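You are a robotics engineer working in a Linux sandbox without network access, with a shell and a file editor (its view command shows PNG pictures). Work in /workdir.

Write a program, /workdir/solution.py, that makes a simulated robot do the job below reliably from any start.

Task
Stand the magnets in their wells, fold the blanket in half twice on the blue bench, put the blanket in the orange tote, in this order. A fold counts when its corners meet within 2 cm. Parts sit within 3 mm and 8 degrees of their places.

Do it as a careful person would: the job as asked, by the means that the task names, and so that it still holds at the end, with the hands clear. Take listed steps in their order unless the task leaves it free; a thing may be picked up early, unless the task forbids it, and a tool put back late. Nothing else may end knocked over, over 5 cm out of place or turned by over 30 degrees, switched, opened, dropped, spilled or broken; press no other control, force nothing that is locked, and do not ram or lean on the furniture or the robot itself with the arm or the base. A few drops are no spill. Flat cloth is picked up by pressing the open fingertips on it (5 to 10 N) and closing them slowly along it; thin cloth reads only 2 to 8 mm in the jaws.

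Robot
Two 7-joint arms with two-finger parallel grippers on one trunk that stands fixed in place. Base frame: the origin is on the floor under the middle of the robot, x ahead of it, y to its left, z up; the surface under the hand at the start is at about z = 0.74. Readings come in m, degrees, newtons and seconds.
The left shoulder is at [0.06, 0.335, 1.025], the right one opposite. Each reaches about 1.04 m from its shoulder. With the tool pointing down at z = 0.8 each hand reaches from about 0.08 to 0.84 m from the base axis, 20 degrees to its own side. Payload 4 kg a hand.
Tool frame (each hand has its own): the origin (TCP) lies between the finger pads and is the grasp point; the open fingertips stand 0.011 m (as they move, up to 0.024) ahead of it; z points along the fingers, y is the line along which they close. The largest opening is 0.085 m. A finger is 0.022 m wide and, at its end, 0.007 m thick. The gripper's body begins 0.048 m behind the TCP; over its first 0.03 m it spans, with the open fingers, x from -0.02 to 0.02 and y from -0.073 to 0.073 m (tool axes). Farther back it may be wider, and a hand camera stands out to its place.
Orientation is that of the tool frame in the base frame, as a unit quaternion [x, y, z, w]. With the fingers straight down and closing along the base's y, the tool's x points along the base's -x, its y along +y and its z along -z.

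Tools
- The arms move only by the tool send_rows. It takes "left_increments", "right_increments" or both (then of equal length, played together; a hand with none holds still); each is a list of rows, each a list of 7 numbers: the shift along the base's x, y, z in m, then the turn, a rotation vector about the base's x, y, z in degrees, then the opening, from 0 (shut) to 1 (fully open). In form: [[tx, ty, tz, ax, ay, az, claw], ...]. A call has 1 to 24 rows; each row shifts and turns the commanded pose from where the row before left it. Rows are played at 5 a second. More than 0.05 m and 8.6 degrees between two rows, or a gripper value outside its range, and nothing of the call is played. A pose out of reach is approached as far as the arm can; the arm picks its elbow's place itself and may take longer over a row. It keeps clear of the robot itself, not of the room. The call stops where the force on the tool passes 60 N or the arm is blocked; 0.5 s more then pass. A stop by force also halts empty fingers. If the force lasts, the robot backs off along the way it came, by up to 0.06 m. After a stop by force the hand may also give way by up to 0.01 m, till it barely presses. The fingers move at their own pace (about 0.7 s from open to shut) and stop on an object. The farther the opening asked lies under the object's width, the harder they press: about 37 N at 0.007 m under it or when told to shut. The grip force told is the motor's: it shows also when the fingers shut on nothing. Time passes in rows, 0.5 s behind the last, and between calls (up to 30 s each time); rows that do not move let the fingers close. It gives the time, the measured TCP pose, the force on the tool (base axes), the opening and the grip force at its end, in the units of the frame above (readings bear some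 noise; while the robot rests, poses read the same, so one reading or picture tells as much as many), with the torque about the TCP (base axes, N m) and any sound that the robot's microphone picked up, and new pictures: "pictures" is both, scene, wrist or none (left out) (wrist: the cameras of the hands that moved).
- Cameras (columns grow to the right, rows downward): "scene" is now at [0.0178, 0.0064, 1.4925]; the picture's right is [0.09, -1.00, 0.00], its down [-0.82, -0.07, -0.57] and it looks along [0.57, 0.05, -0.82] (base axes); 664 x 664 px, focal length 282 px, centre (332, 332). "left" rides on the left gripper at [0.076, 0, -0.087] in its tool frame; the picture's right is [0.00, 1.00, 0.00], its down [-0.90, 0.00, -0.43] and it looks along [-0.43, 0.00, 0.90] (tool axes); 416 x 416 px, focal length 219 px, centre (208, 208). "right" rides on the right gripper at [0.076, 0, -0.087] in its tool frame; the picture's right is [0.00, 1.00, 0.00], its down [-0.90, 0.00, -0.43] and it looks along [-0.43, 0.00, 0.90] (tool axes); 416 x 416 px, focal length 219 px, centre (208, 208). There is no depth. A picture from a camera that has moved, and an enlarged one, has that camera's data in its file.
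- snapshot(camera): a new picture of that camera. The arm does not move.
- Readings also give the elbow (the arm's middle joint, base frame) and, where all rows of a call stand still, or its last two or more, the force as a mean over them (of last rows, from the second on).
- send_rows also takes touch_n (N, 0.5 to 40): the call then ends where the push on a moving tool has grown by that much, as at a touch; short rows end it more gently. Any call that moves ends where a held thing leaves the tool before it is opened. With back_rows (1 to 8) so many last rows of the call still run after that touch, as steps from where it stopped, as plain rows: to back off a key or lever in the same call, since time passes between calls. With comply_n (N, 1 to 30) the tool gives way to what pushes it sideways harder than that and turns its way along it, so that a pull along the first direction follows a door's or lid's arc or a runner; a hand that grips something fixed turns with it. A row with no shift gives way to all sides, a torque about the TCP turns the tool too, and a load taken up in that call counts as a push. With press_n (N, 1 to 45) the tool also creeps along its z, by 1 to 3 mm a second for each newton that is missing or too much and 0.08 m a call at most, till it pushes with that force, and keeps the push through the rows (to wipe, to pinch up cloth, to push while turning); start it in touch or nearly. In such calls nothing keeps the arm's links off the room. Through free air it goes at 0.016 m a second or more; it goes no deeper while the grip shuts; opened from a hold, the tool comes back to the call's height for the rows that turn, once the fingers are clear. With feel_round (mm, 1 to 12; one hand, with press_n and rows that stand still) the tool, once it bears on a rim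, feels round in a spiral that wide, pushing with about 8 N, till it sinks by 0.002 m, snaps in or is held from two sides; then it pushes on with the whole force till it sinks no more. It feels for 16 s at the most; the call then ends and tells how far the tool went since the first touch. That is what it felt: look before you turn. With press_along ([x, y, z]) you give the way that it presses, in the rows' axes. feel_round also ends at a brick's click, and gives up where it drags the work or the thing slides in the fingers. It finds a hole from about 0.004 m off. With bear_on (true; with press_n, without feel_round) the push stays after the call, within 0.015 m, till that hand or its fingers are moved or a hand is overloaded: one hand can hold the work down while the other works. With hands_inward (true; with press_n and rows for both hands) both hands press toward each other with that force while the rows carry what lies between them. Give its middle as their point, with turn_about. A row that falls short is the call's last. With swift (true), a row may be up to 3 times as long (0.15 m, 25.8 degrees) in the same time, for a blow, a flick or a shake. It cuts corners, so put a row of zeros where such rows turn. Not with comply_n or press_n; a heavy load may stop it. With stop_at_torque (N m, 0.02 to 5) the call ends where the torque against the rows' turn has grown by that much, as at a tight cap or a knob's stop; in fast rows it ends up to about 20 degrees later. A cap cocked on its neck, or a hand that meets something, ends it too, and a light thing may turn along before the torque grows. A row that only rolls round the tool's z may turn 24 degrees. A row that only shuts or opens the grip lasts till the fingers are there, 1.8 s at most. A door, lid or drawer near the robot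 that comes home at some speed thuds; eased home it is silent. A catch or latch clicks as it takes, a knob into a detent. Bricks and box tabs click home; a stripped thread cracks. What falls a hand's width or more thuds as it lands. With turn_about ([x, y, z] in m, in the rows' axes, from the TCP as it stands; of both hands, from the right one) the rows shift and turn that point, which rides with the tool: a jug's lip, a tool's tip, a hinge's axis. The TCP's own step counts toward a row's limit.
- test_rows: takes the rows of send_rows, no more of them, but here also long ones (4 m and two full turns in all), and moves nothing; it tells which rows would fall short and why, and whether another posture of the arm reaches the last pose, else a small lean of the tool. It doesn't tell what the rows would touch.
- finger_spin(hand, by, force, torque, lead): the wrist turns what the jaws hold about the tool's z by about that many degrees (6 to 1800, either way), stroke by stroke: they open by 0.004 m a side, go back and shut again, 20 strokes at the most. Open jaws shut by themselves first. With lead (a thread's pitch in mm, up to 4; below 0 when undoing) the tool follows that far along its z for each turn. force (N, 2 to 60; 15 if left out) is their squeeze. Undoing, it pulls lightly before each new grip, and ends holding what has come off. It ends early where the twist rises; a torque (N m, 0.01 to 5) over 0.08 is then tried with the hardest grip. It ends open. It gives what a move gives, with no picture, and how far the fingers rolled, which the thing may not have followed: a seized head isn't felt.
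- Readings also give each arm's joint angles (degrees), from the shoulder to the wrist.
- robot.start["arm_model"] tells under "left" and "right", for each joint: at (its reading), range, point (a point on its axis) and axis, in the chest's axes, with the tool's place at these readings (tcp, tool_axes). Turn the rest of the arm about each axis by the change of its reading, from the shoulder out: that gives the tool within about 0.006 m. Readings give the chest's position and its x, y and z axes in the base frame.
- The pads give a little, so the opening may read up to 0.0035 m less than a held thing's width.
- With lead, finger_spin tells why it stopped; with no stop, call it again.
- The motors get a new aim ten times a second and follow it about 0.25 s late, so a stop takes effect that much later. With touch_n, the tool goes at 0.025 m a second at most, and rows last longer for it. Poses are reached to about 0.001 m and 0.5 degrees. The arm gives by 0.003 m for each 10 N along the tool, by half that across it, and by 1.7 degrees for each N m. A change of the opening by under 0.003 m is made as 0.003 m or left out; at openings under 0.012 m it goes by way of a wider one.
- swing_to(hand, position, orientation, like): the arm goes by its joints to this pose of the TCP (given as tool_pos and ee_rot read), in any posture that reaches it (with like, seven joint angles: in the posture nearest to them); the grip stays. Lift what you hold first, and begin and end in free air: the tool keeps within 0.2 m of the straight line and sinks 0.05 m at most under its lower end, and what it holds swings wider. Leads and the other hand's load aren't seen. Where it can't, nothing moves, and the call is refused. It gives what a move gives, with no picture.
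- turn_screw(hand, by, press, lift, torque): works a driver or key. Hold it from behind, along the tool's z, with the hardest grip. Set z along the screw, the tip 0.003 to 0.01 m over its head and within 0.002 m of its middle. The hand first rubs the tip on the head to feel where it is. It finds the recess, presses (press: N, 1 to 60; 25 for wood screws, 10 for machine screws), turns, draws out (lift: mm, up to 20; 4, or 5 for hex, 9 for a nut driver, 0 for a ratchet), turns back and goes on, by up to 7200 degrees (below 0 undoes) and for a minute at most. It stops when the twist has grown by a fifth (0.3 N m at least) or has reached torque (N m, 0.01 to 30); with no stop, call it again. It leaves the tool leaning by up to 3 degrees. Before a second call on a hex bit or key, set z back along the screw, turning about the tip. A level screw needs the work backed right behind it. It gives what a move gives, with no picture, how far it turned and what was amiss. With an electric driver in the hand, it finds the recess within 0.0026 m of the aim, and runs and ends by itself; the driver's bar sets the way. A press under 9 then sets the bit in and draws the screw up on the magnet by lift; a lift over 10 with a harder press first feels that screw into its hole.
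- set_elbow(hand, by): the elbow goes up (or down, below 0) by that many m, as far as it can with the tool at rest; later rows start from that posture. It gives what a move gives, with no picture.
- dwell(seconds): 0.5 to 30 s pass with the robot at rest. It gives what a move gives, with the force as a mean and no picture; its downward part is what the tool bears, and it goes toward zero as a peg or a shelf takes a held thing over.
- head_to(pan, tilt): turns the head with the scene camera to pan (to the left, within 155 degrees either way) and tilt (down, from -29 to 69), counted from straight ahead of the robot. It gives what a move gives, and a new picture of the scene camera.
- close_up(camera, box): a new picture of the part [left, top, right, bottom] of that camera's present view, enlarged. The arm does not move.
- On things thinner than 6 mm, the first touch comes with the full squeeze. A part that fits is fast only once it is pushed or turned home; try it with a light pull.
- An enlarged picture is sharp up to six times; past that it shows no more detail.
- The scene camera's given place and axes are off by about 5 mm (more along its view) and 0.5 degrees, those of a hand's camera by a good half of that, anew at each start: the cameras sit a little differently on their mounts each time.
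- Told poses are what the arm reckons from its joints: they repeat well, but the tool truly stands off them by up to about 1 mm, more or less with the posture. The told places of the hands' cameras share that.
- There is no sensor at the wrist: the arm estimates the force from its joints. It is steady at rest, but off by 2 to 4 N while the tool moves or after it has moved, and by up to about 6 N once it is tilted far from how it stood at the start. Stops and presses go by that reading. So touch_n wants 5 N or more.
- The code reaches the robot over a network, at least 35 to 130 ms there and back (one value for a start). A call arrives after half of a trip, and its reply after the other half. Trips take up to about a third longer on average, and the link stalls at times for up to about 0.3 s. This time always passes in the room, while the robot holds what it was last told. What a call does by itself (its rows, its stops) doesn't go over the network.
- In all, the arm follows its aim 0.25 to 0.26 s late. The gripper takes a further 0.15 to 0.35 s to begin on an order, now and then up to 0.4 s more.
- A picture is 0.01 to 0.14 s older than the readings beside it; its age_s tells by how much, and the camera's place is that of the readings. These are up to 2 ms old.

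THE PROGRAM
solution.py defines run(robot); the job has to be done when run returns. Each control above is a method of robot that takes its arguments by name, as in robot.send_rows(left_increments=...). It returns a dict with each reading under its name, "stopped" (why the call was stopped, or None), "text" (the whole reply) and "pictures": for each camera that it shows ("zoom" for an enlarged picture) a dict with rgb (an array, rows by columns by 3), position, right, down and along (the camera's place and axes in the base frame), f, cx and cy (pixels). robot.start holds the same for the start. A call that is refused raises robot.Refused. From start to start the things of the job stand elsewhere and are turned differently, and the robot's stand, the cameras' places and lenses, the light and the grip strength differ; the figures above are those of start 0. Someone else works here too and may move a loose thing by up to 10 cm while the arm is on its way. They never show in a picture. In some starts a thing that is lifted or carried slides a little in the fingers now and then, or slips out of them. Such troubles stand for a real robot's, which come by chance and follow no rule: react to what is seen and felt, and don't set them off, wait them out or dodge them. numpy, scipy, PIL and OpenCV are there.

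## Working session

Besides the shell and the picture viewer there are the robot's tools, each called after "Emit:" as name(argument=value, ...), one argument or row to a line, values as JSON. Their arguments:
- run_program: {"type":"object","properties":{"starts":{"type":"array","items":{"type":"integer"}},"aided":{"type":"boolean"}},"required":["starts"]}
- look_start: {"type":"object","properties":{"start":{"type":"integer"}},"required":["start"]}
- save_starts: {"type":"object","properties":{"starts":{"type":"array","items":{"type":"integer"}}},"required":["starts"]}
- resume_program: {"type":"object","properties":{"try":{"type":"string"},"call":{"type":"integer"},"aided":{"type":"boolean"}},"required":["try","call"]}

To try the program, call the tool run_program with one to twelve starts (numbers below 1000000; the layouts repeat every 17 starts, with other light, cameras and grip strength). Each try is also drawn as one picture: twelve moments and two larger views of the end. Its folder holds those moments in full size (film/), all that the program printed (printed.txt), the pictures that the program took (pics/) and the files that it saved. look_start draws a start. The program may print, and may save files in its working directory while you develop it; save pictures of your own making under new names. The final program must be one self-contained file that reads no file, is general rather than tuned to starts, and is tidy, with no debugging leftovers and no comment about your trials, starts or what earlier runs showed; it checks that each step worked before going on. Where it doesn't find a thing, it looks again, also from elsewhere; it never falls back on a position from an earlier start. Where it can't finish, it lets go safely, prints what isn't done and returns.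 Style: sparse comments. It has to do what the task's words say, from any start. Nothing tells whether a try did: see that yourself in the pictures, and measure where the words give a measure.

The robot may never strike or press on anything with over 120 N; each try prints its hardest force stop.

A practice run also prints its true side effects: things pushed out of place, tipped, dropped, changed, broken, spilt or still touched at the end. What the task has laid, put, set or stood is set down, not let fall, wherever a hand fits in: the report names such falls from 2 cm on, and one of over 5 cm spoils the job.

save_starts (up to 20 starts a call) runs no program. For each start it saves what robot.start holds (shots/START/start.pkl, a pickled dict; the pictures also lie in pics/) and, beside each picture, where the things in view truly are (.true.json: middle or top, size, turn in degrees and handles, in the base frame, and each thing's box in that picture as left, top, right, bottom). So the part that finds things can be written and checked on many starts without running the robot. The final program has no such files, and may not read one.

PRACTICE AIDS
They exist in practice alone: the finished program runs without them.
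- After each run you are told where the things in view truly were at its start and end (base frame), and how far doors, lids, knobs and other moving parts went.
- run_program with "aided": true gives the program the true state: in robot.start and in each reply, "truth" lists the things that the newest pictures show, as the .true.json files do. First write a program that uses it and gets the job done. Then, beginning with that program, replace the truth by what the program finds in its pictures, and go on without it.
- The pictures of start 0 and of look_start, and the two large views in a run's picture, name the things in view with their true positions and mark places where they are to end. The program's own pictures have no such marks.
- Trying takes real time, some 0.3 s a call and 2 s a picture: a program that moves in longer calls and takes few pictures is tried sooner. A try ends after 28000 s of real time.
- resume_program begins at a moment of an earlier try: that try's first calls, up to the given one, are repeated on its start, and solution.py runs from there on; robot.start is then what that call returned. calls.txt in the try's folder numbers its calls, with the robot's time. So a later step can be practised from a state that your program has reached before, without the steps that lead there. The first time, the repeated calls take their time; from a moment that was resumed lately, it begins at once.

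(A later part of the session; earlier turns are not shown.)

View /workdir/v/m.png

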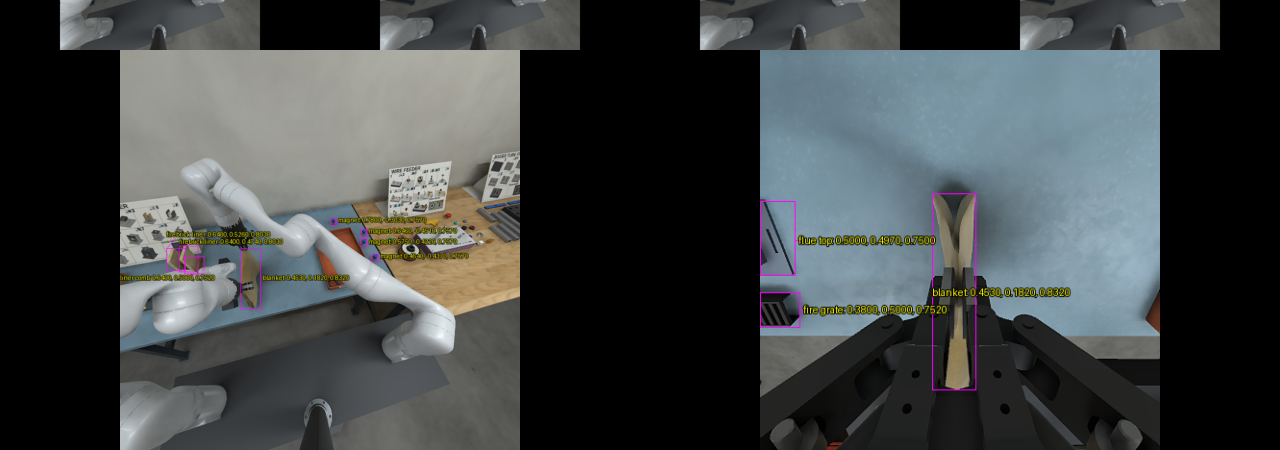

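```bash
cd /workdir && cat build.sh && wc -l dev/*.py && cat dev/core.py
```

```text
#!/bin/sh
cat dev/core.py dev/room.py dev/magnets.py dev/cloth.py dev/dbg.py dev/resume.py ${1:-dev/t1.py} > solution.py && python3 -m py_compile solution.py
    47 dev/base0.py
   105 dev/base1.py
    23 dev/bench_truth.py
    20 dev/chk_plan.py
   569 dev/cloth.py
   423 dev/cloth_old.py
   580 dev/cloth_v2.py
   594 dev/cloth_v3.py
   573 dev/cloth_v4.py
   550 dev/cloth_v5.py
   544 dev/cloth_v6.py
   451 dev/core.py
   323 dev/core_v2.py
    38 dev/dbg.py
    30 dev/e1.py
    26 dev/e2.py
    56 dev/e3.py
    39 dev/e4.py
    36 dev/e5.py
    44 dev/e6.py
   234 dev/magnets.py
    13 dev/mont.py
    22 dev/off.py
    20 dev/resume.py
   139 dev/room.py
    16 dev/t1.py
    38 dev/t10.py
    43 dev/t11.py
    15 dev/t12.py
    12 dev/t13.py
    45 dev/t14.py
    37 dev/t15.py
    39 dev/t16.py
    32 dev/t17.py
    26 dev/t18.py
    43 dev/t19.py
    18 dev/t2.py
    13 dev/t20.py
    54 dev/t21.py
    61 dev/t22.py
    58 dev/t23.py
    14 dev/t3.py
    46 dev/t4.py
    25 dev/t5.py
    41 dev/t6.py
    57 dev/t7.py
    27 dev/t8.py
    26 dev/t9.py
  6285 total
"""Stand the magnets in their wells, fold the blanket twice, and lay it in the tote."""
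import collections
import itertools
import math

import cv2
import numpy as np
from scipy import ndimage, optimize
from scipy.spatial.transform import Rotation

HANDS = ('left', 'right')
SIDE = {'left': 1, 'right': -1}
OTHER = {'left': 'right', 'right': 'left'}
UP = np.array([0.0, 0.0, 1.0])

SHOULDER = {h: np.array([0.06, 0.335 * SIDE[h], 1.025]) for h in HANDS}
UPPER_ARM, FOREARM, WRIST_TO_TIP = 0.421, 0.314, 0.333
TIP = 0.024
STROKE = 0.085
TOP = 0.74
BENCH_TINT = np.array([0.75, 0.91, 1.0])


class Setback(Exception):
    """A step did not work out."""


# ---------------------------------------------------------------- geometry
# A pose is [x, y, z, heading, tilt, bank]: the place of the shut fingertips, the way the hand's
# camera faces, and how far the fingers point from straight down to that way and to its right.

def norm(v):
    return np.linalg.norm(v, axis=-1)


def unit(v):
    return v / norm(v)[..., None]


def way(degrees):
    a = np.radians(degrees)
    return np.stack([np.cos(a), np.sin(a), np.zeros_like(a)], -1)


def heading(v):
    return np.degrees(np.arctan2(v[..., 1], v[..., 0]))


def wrap(degrees):
    return (degrees + 180) % 360 - 180


def at(p, z):
    q = np.array(p, float)
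    q[..., 2] = z
    return q


class Frame:
    """A place and a way on the bench top; several at once if they are arrays."""

    def __init__(self, origin, az):
        self.origin, self.az = origin, np.asarray(az, float)
        self.ahead, self.left = way(az), way(az + 90)

    def __call__(self, ahead, left=0.0, up=0.0):
        return self.origin + ahead * self.ahead + left * self.left + up * UP

    def __getitem__(self, index):
        return Frame(self.origin[index], self.az[index])

    def shifted(self, ahead, up=0.0):
        return Frame(self(ahead, 0, up), self.az)

    def local(self, points):
        d = points[..., :3] - self.origin
        return d @ self.ahead, d @ self.left


def grid(centre, radius, cell):
    ticks = np.arange(-radius, radius, cell)
    return centre + np.stack([*np.meshgrid(ticks, ticks, indexing='ij'), np.zeros((len(ticks),) * 2)], -1)


def pose(p, az, tilt, bank=0):
    p = np.asarray(p, float)
    return np.stack(np.broadcast_arrays(p[..., 0], p[..., 1], p[..., 2], az, tilt, bank), -1)


def moved(q, by):
    return q + np.concatenate([by, np.zeros_like(by)], -1)


def axes(q):
    t, b = np.radians(q[..., 4:5]), np.radians(q[..., 5:6])
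    f, down = way(q[..., 3]), way(q[..., 3] - 90) * np.sin(b) - UP * np.cos(b)
    x, z = f * np.cos(t) - down * np.sin(t), f * np.sin(t) + down * np.cos(t)
    return x, np.cross(z, x), z


def rotation(q):
    return Rotation.from_matrix(np.stack(axes(q), -1))


def outward(hand, p):
    return heading(p[..., :3] - SHOULDER[hand])


def joints(hand, q):
    """Wrist and raised elbow for a pose."""
    wrist = q[..., :3] - WRIST_TO_TIP * axes(q)[2]
    span = norm(wrist - SHOULDER[hand])[..., None]
    along = (wrist - SHOULDER[hand]) / span
    foot = np.clip((UPPER_ARM ** 2 - FOREARM ** 2 + span ** 2) / (2 * span), 0, UPPER_ARM)
    lift = unit(UP - along[..., 2:] * along)
    return wrist, SHOULDER[hand] + foot * along + np.sqrt(UPPER_ARM ** 2 - foot ** 2) * lift


def posture(hand, q):
    """Rough joint angles for a pose, with the elbow up."""
    wrist, elbow = joints(hand, q)
    az = outward(hand, wrist)
    upper, fore, tool = (math.degrees(math.atan2(v @ way(az), v[2])) % 360
                         for v in (elbow - SHOULDER[hand], wrist - elbow, axes(q)[2]))
    roll = SIDE[hand] * (az - heading(axes(q)[1]) - 90)
    return [float(wrap(a)) for a in (-SIDE[hand] * az, upper, 0, fore - upper, 0, max(wrap(tool - fore), 10), roll)]


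def strain(hand, q):
    """0 where the arm is at ease, 1 near the end of a joint's range."""
    wrist, elbow = joints(hand, q)
    span = norm(wrist - SHOULDER[hand])
    bend = np.degrees(np.arccos(np.clip((unit(wrist - elbow) * axes(q)[2]).sum(-1), -1, 1)))
    turn = np.abs(wrap(q[..., 3] - outward(hand, wrist)))
    parts = [(span - 0.63) / 0.09, (span - 0.7) / 0.01, (0.36 - span) / 0.09, (0.3 - span) / 0.02,
             (bend - 85) / 27, (turn - 100) / 50]
    return sum(np.maximum(p, 0) ** 2 for p in parts)


def straightness(hand, q):
    """Grows as the wrist nears its straight posture, where it may flip over."""
    wrist, elbow = joints(hand, q)
    out = way(outward(hand, wrist))
    fore, tool = (np.degrees(np.arctan2((v * out).sum(-1), -v[..., 2])) for v in (wrist - elbow, axes(q)[2]))
    return (np.maximum(20 - (fore - tool), 0) / 50) ** 2


def choices(hand, p, az=None, tilt=25, tilts=(0, 40), swing=0, roll=0):
    """Poses at each point p round the wished heading and tilt, and their costs."""
    p = np.asarray(p, float)
    az = outward(hand, p) if az is None else np.broadcast_to(az, p.shape[:-1])
    grid = np.meshgrid(np.arange(-swing, swing + 1, 15), np.arange(tilts[0], tilts[1] + 1, 10 if roll else 5),
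                       np.arange(-roll, roll + 1, 15))
    turns, leans, rolls = (a.ravel() for a in grid)
    q = pose(p[..., None, :], az[..., None] + turns, leans, rolls)
    return q, strain(hand, q) + straightness(hand, q) + (turns / 150) ** 2 + ((leans - tilt) / 80) ** 2 + (rolls / 45) ** 2


def pick(poses, index):
    return np.take_along_axis(poses, index[..., None, None], -2)[..., 0, :]


def easiest(hand, p, *wishes, **freedom):
    """The least strained of the choices, and its cost."""
    q, cost = choices(hand, p, *wishes, **freedom)
    return pick(q, cost.argmin(-1)), cost.min(-1)


HAND_BALLS = np.array([  # tool x, tool y, distance behind the tips, radius
    [0, 0, 0.02, 0.022], [0, 0.04, 0.075, 0.03], [0, -0.04, 0.075, 0.03], [0, 0, 0.13, 0.045],
    [0.076, 0, 0.125, 0.03], [-0.076, 0, 0.125, 0.03], [0.06, 0, 0.175, 0.045],
    [0, 0, 0.2, 0.045], [0, 0, 0.27, 0.045], [0, 0, 0.333, 0.055]])
RADII = np.r_[HAND_BALLS[:, 3], np.full(7, 0.055)]


def balls(hand, q):
    x, y, z = (a[..., None, :] for a in axes(q))
    wrist, elbow = (a[..., None, :] for a in joints(hand, q))
    s = np.array([0.25, 0.5, 0.75, 1.0])[:, None]
    b = HAND_BALLS
    return np.concatenate([q[..., None, :3] + b[:, :1] * x + b[:, 1:2] * y - b[:, 2:3] * z,
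                           wrist + s * (elbow - wrist), elbow + s[:3] * (SHOULDER[hand] - elbow)], -2)


def clearance(poses):
    """Free space between the two arms."""
    a, b = (balls(h, poses[h]) for h in HANDS)
    squares = (a * a).sum(-1)[..., :, None] + (b * b).sum(-1)[..., None, :] - 2 * a @ b.swapaxes(-1, -2)
    return (np.sqrt(abs(squares)) - (RADII[:, None] + RADII)).min((-1, -2))


# ---------------------------------------------------------------- pictures

Patch = collections.namedtuple('Patch', 'middle radius roundness points')


def rings(mask):
    """The outlines of a mask's patches as (column, row), largest first."""
    found = cv2.findContours(mask.astype(np.uint8), cv2.RETR_EXTERNAL, cv2.CHAIN_APPROX_NONE)[0]
    return [ring[:, 0] for ring in sorted(found, key=cv2.contourArea, reverse=True)]


def filled(ring, like):
    return cv2.fillPoly(np.zeros(like.shape, np.uint8), [ring], 1) > 0


class View:
    def __init__(self, picture, gain=1.0, shift=(0, 0, 0)):
        self.rgb = np.asarray(picture['rgb'])
        self.axes = np.array([picture['right'], picture['down'], picture['along']], float)
        self.place = np.asarray(picture['position'], float) + shift @ self.axes
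        self.f = picture['f']
        self.centre = np.array([picture['cx'], picture['cy']]) - 0.5
        soft = cv2.GaussianBlur(self.rgb.astype(np.float32), (0, 0), 0.8) * gain + 2
        self.r, self.g, self.b = np.moveaxis(soft, -1, 0)

    def pixel(self, points):
        d = (points - self.place) @ self.axes.T
        return self.centre + self.f * d[..., :2] / np.maximum(d[..., 2:], 1e-3)

    def shows(self, points, border=6):
        px = self.pixel(points)
        return ((px > border) & (px < self.rgb.shape[0] - border)).all(-1)

    def ray(self, pixels):
        d = (np.asarray(pixels, float) - self.centre) / self.f
        return d @ self.axes[:2] + self.axes[2]

    def ground(self, pixels, z=TOP):
        ray = self.ray(pixels)
        return self.place + ray * (z - self.place[2]) / np.minimum(ray[..., 2:], -0.05)

    def sample(self, image, points, outside=0.0):
        px = self.pixel(points)
        return ndimage.map_coordinates(image.astype(np.float32), [px[..., 1], px[..., 0]], order=1, cval=outside)

    def yellow(self):
        return (self.b < 0.8 * self.g) & (self.g > 0.68 * self.r) & (self.g < 0.99 * self.r) & (self.r > 35)

    def orange(self):
        return (self.g < 0.68 * self.r) & (self.b < 0.9 * self.g) & (self.r > 60)

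    def pale_blue(self):
        tinted = (self.r < 0.84 * self.b) & (self.g > 0.83 * self.b) & (self.g < 0.99 * self.b) & (self.g > 65)
        return tinted & (self.g > 0.68 * np.median(self.g[tinted])) if tinted.any() else tinted

    def deep_blue(self):
        return (self.r < 0.6 * self.b) & (self.g < 0.78 * self.b) & (self.b > 45)

    def patches(self, mask, z):
        """The patches of a mask, laid onto a level."""
        labels, _ = ndimage.label(mask)
        for pixels in ndimage.value_indices(labels, ignore_value=0).values():
            points = self.ground(np.stack(pixels[::-1], -1), z)
            areas = ((points - self.place) @ self.axes[2]) ** 3 / (self.f ** 2 * (self.place[2] - z))
            middle = np.average(points, 0, areas)
            radius = math.sqrt(abs(areas.sum()) / math.pi)
            yield Patch(middle, radius, radius / max(norm(points - middle).max(), radius), points)

    def white_balance(self):
        """Gains that give the bench, the bluest wide surface, its true tint."""
        lit = np.stack([self.r, self.g, self.b], -1)[(self.g > 60) & (self.b < 250)]
        tint = lit[:, 0] / lit[:, 2]
        gain = BENCH_TINT / np.median(lit[tint < 1.08 * np.percentile(tint, 4)], 0)
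        return gain / gain[1]

    def mount_error(self, tcp, turn, gap):
        """How far the camera sits off its told place, from the open fingers' outline; None if that is not clear."""
        pads = tcp + turn.apply([[x, s * gap / 2, z] for s in (-1, 1)
                                 for x, z in ((0.011, 0.011), (-0.011, 0.011), (-0.011, -0.02))])
        px = self.pixel(pads).reshape(2, 3, 2)
        rows = np.arange(int(px[0, 0, 1]) + 14, int(px[0, 1, 1]) + 26)
        edges = []
        for (column, _), s in zip(px[:, 1], (-1, 1)):
            columns = int(column) + s * np.arange(-14, 28)
            strip = self.rgb[rows[:, None], columns].sum(-1).astype(float)
            level = (strip[:, :4].mean(1) + np.percentile(strip, 15, axis=1)) / 2
            first = np.maximum((strip < level[:, None]).argmax(1), 1)
            light, dark = (strip[np.arange(len(rows)), first + k] for k in (-1, 0))
            edges.append(columns[first] - s * (level - dark) / np.maximum(light - dark, 1))

        def misfit(shift):
            outline = self.pixel(pads - shift @ self.axes).reshape(2, 3, 2)
            return np.concatenate([np.interp(rows, p[:, 1], p[:, 0]) - e for p, e in zip(outline, edges)])

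        fit = optimize.least_squares(misfit, np.zeros(3), x_scale=0.001, loss='cauchy', f_scale=0.5)
        return fit.x if np.percentile(abs(fit.fun), 90) < 0.8 else None


# ---------------------------------------------------------------- motion

class Arms:
    def __init__(self, robot):
        self.robot = robot
        self.now = robot.start
        self.claw = {h: 1.0 for h in HANDS}
        self.gain, self.shift = {}, {}
        scene = View(robot.start['pictures']['scene'])
        self.focus = scene.ground(scene.centre)

    def call(self, name, **arguments):
        try:
            reply = getattr(self.robot, name)(**arguments)
        except self.robot.Refused as refusal:
            raise Setback(f'{name} was refused: {refusal}') from refusal
        if 'left_tool_pos' in reply:
            self.now = reply
        return reply

    def look(self, camera, reply=None):
        """A camera's view, from a reply if it holds one; the camera is calibrated as soon as a view allows it."""
        if not reply or camera not in reply['pictures']:
            reply = self.call('snapshot', camera=camera)
        picture = reply['pictures'][camera]
        if camera not in self.gain:
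            self.gain[camera] = View(picture).white_balance()
        if camera in HANDS and camera not in self.shift and reply is self.now and self.gap(camera) > STROKE - 0.0005:
            shift = View(picture).mount_error(self.now[camera + '_tool_pos'], self.turned(camera), self.gap(camera))
            print('shift', camera, shift, self.gain[camera])
            if shift is not None:
                self.shift[camera] = shift
        return View(picture, self.gain[camera], self.shift.get(camera, (0, 0, 0)))

    def gap(self, hand):
        return self.now[hand + '_finger_gap']

    def holds(self, hand):
        return self.claw[hand] == 0 and self.gap(hand) > 0.001

    def turned(self, hand):
        return Rotation.from_quat(self.now[hand + '_ee_rot'])

    def tip(self, hand):
        return np.array(self.now[hand + '_tool_pos']) + self.turned(hand).apply([0, 0, TIP])

    def pose(self, hand):
        x, y, z = self.turned(hand).as_matrix().T
        az = heading(y) + 90
        tilt = math.degrees(math.atan2(z @ way(az), x @ way(az)))
        return pose(self.tip(hand), wrap(az), tilt, math.degrees(math.asin(y[2])))

    def play(self, rows, pictures='none', **options):
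        count = len(next(iter(rows.values())))
        for i in range(0, count, 24):
            part = {h + '_increments': np.asarray(r[i:i + 24], float).tolist() for h, r in rows.items()}
            reply = self.call('send_rows', pictures=pictures if i + 24 >= count else 'none', **part, **options)
            if reply['stopped']:
                break
        return reply

    def route(self, ways, step=0.045, ease=False):
        """Poses of both hands, row by row, along the given waypoints."""
        knots = {}
        for h, points in ways.items():
            k = np.array([self.pose(h), *points])
            out = outward(h, k)
            k[:, 3] = out + wrap(k[:, 3] - out)
            knots[h] = k
        legs = [np.diff(k, axis=0) for k in knots.values()]
        length = np.max([np.maximum(norm(d[:, :3]) / step, norm(d[:, 3:]) / 7.5) for d in legs], 0)
        marks = np.r_[0, np.cumsum(length + 1e-6)]
        pace = np.ones(math.ceil(marks[-1]))
        if ease and len(pace) > 1:
            pace = np.r_[0.25, 0.6, pace[1:], 0.6, 0.25]
        times = np.r_[0, np.cumsum(pace)] / pace.sum() * marks[-1]
        return {h: np.stack([np.interp(times, marks, k[:, i]) for i in range(6)], 1) for h, k in knots.items()}

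    def room(self, track):
        """Free space between the arms at each row of a route."""
        return clearance({h: track.get(h, self.pose(h)) for h in HANDS})

    def glide(self, ways, step=0.045, rest=0, ease=True, pictures='none', **options):
        """Moves the hands together through their waypoints, and checks that they got there."""
        track = self.route(ways, step, ease)
        room = self.room(track)
        if room[1:].min() < min(0.0, room[0] - 0.003):
            raise Setback('the arms would meet')
        rows = {}
        for h, q in track.items():
            turn = Rotation.concatenate([self.turned(h), rotation(q[1:])])
            place = q[:, :3] - turn.apply([0, 0, TIP])
            steps = np.c_[np.diff(place, axis=0), (turn[1:] * turn[:-1].inv()).as_rotvec(degrees=True)]
            steps[:, 3:] /= np.maximum(norm(steps[:, 3:]) / 8.5, 1)[:, None]
            steps = np.r_[steps, np.zeros((rest, 6))]
            rows[h] = np.c_[steps, np.full(len(steps), self.claw[h])]
        reply = self.play(rows, pictures, **options)
        if not options and any(norm(self.tip(h) - q[-1, :3]) > 0.02 for h, q in track.items()):
            raise Setback('a hand did not get to its place')
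        return reply

    def go(self, hand, *points, **options):
        return self.glide({hand: points}, **options)

    def view_from(self, hand, *points, rest=0):
        return self.look(hand, self.go(hand, *points, rest=rest, pictures='wrist'))

    def swing(self, hand, q):
        """Goes by the joints, to a posture with the elbow up and the wrist mid-range."""
        turn = rotation(q)
        self.call('swing_to', hand=hand, position=(q[:3] - turn.apply([0, 0, TIP])).tolist(),
                  orientation=turn.as_quat().tolist(), like=posture(hand, q))
        if norm(self.tip(hand) - q[:3]) > 0.02:
            raise Setback('a hand did not get to its place')

    def at_ease(self, hand):
        angles = self.now[hand + '_joint angles']
        sag = norm(self.now[hand + '_elbow'] - joints(hand, self.pose(hand))[1])
        return sag < 0.12 and angles[5] > 0 and max(abs(angles[2]), abs(angles[4])) < 80

    def grip(self, hands, opening):
        for h in hands:
            self.claw[h] = min(opening / STROKE, 1.0)
        self.play({h: [[0] * 6 + [self.claw[h]]] for h in hands})

    def rest_pose(self, hand):
        p = SHOULDER[hand] + 0.5 * way(outward(hand, self.focus) + SIDE[hand] * 40)
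        return pose(at(p, 1.06), outward(hand, p), 25)

    def rise(self, *hands, z=0.88):
        low = {h: [moved(self.pose(h), (z - self.tip(h)[2]) * UP)] for h in hands if self.tip(h)[2] < z - 0.01}
        if low:
            self.glide(low)

    def reach(self, goals, pictures='none'):
        """Takes the open hands to their poses or else their rests; by way of these if they are in each other's way."""
        for h in HANDS:
            self.claw[h] = 1.0
        goals = {h: goals.get(h, self.rest_pose(h)) for h in HANDS}
        cramped = [h for h in HANDS if not self.at_ease(h)]
        direct = self.room(self.route({h: [goals[h]] for h in HANDS}))
        if cramped or direct.min() < min(0.04, direct[0] - 0.005, direct[-1] - 0.005):
            self.rise(*HANDS)
            for h in sorted(HANDS, key=lambda h: -self.room(self.route({h: [self.rest_pose(h)]})).min()):
                (self.swing if h in cramped else self.go)(h, self.rest_pose(h))
        moving = [h for h in HANDS if norm(self.tip(h) - goals[h][:3]) > 0.005 or self.gap(h) < STROKE - 0.003
                  or (self.turned(h).inv() * rotation(goals[h])).magnitude() > 0.03]
        return self.glide({h: [goals[h]] for h in moving or HANDS}, pictures=pictures)

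    def view_at(self, hand, q):
        return self.look(hand, self.reach({hand: q}, 'wrist'))


def eye(hand, centre, height):
    """A pose from which the hand's camera looks down on a point."""
    return easiest(hand, at(centre, TOP + height) - 0.03 * way(outward(hand, centre)), tilts=(0, 70))[0]


def nearer(point):
    """The hand that gets to a point more easily."""
    return min(HANDS, key=lambda h: easiest(h, point, tilts=(0, 40 + 100 * (point[2] - TOP)))[1]
               + 0.2 * norm(point - SHOULDER[h]))
```

```bash
cd /workdir && cat dev/room.py
```

```text
# ---------------------------------------------------------------- the tote and the bench

RIM, FLOOR = 0.032, 0.004


class Tote(Frame):
    """The tote's middle and long axis, as one view shows them."""

    def __init__(self, view, az):
        ring = next(iter(rings(view.orange())), None)
        if ring is None:
            raise Setback('the tote is not in view')
        rim = view.ground(ring, TOP + RIM)
        centre, size, turn = cv2.minAreaRect(rim[:, :2].astype(np.float32))
        self.width, self.length = sorted(size)
        if not 0.12 < self.width < self.length < 0.6:
            raise Setback('the tote is not in view')
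        turn += 90 * (size[0] < size[1])
        super().__init__(np.r_[centre, TOP], az + wrap(2 * (turn - az)) / 2)
        hull = cv2.contourArea(cv2.convexHull(rim[:, :2].astype(np.float32)))
        self.whole = view.shows(rim, 3).all() and hull > 0.94 * self.width * self.length

    def outside(self, points):
        """How far points lie outside the rim."""
        ahead, left = self.local(points)
        return np.maximum(abs(ahead) - self.length / 2, abs(left) - self.width / 2)

    def divider(self, well):
        """Where along the tote the wall behind the row of wells stands."""
        ahead = self.local(well)[0]
        return 2 * ahead - math.copysign(self.length / 2, ahead)


def sight_tote(arms):
    """The tote as the scene camera shows it."""
    view = arms.look('scene')
    pan = float(heading(view.axes[2]))
    for turn in (35, -35, 70, -70, 0):
        try:
            return Tote(view, pan)
        except Setback:
            view = arms.look('scene', arms.call('head_to', pan=pan + turn, tilt=50))
    raise Setback('the tote was not found')


def survey_tote(arms, tote):
    """The tote and a view of it from above."""
    hand = nearer(tote(0, 0, 0.33))
    for back, aside in ((0.1, 0), (0.12, 0), (0.15, 0.06), (0.15, -0.06), (0.05, 0)):
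        spot = tote.origin - back * way(outward(hand, tote.origin)) + aside * tote.left
        arms.rise(*HANDS, z=TOP + 0.08)
        view = arms.view_at(hand, eye(hand, spot, 0.3))
        try:
            tote = Tote(view, tote.az)
        except Setback:
            arms.reach({})
            tote = sight_tote(arms)
            continue
        print('tote', tote.origin, tote.az, tote.length, tote.width, tote.whole)
        if tote.whole and norm(tote.origin - spot) < back + 0.06:
            return tote, view
    raise Setback('got no clear view of the tote')


class Bench:
    """A map of the blue bench: its near edge, the blanket's place, and the room round that."""
    CELL, RADIUS = 0.005, 0.9

    def __init__(self, views, centre, tote):
        self.tote = tote
        self.cells = cells = grid(at(centre, TOP), self.RADIUS, self.CELL)
        blue = ndimage.binary_opening(np.any([v.sample(v.pale_blue(), cells) > 0.5 for v in views], 0), iterations=2)
        if not blue.any():
            raise Setback('the bench is not in view')
        ring = rings(ndimage.binary_closing(blue, iterations=4))[0]
        hull = filled(cv2.convexHull(ring), blue)
        yellow = np.any([v.sample(v.yellow(), cells) > 0.5 for v in views], 0) & hull & ~blue
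        heap = next(iter(rings(ndimage.binary_opening(yellow, iterations=2))), None)
        if heap is None:
            raise Setback('the blanket is not in view')
        heap = filled(heap, blue)
        self.heap = cells[heap].mean(0)
        free = (blue | ndimage.binary_dilation(heap, iterations=4)) & hull
        free = ~ndimage.binary_opening(~free, iterations=2, border_value=1) | (tote.outside(cells) < 0.03) & hull
        self.space = self.CELL * (ndimage.distance_transform_edt(free) - ndimage.distance_transform_edt(~free) - 2)
        self.clutter = self.CELL * ndimage.distance_transform_edt(~ndimage.binary_opening(hull & ~free, iterations=3))
        self.front = self.near_edge(ring)
        self.ahead = self.front.ahead
        spots = cells[::3, ::3].reshape(-1, 3)
        self.spots = spots[(self.room(spots) > 0.012) & (norm(spots - self.heap) < 0.55)]
        self.middle = self.spots[self.room(self.spots).argmax()]

    def near_edge(self, ring):
        rim = self.cells[ring[:, 1], ring[:, 0]]
        corners = cv2.approxPolyDP(cv2.convexHull(ring), 3, True)[:, 0]
        corners = self.cells[corners[:, 1], corners[:, 0]]
        sides = [line(a, b) for a, b in zip(corners, np.roll(corners, 1, 0))]
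        sides = [Frame(f.origin, f.az + 180 * (f.local(self.heap)[0] < 0)) for f in sides]
        f = max(sides, key=lambda f: (f.origin @ f.ahead > 0) * (abs(f.local(rim)[0]) < 0.015).sum())
        ahead, left = f.local(rim[abs(f.local(rim)[0]) < 0.02])
        slope, offset = np.polyfit(left, ahead, 1)
        return Frame(f(offset + 2 * self.CELL), wrap(f.az - math.degrees(slope)))

    def read(self, field, points):
        index = (points[..., :2] - self.cells[0, 0, :2]) / self.CELL
        values = ndimage.map_coordinates(field, index.reshape(-1, 2).T, order=1, mode='nearest')
        return values.reshape(index.shape[:-1])

    def room(self, points):
        """How far points lie from anything that is not free bench."""
        return np.minimum(self.read(self.space, points), self.tote.outside(points))

    def headroom(self, centres, radii):
        """How far the lowest of some balls is above what stands on the bench."""
        outside = self.tote.outside(centres)
        floor = np.where(abs(outside) < 0.7 * radii + 0.004, RIM + 0.004, (outside < 0) * 0.008)
        floor = np.where(self.read(self.clutter, centres) < radii, 0.13, floor)
        return (centres[..., 2] - radii - TOP - floor).min(-1)

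    def edge(self, margin):
        """Frames along the near edge that have free bench to both sides."""
        along = self.front.local(self.heap)[1] + np.arange(-0.5, 0.5, 0.01)[:, None]
        room = np.min([self.room(self.front(a, along + s * margin)) for a in (0.04, 0.14, 0.24) for s in (-1, 0, 1)], 0)
        along = along[room >= min(room.max(), 0.004)]
        return Frame(self.front(0, along), np.full(len(along), self.front.az))


def line(left, right):
    return Frame((left + right) / 2, heading(left - right) - 90)


def survey_bench(arms, tote):
    """Maps the bench from the head and both hands."""
    reply = arms.reach({}, pictures='both')
    bench = Bench([arms.look(camera, reply) for camera in ('scene', *HANDS)], arms.focus, tote)
    arms.focus = bench.middle
    return bench
```

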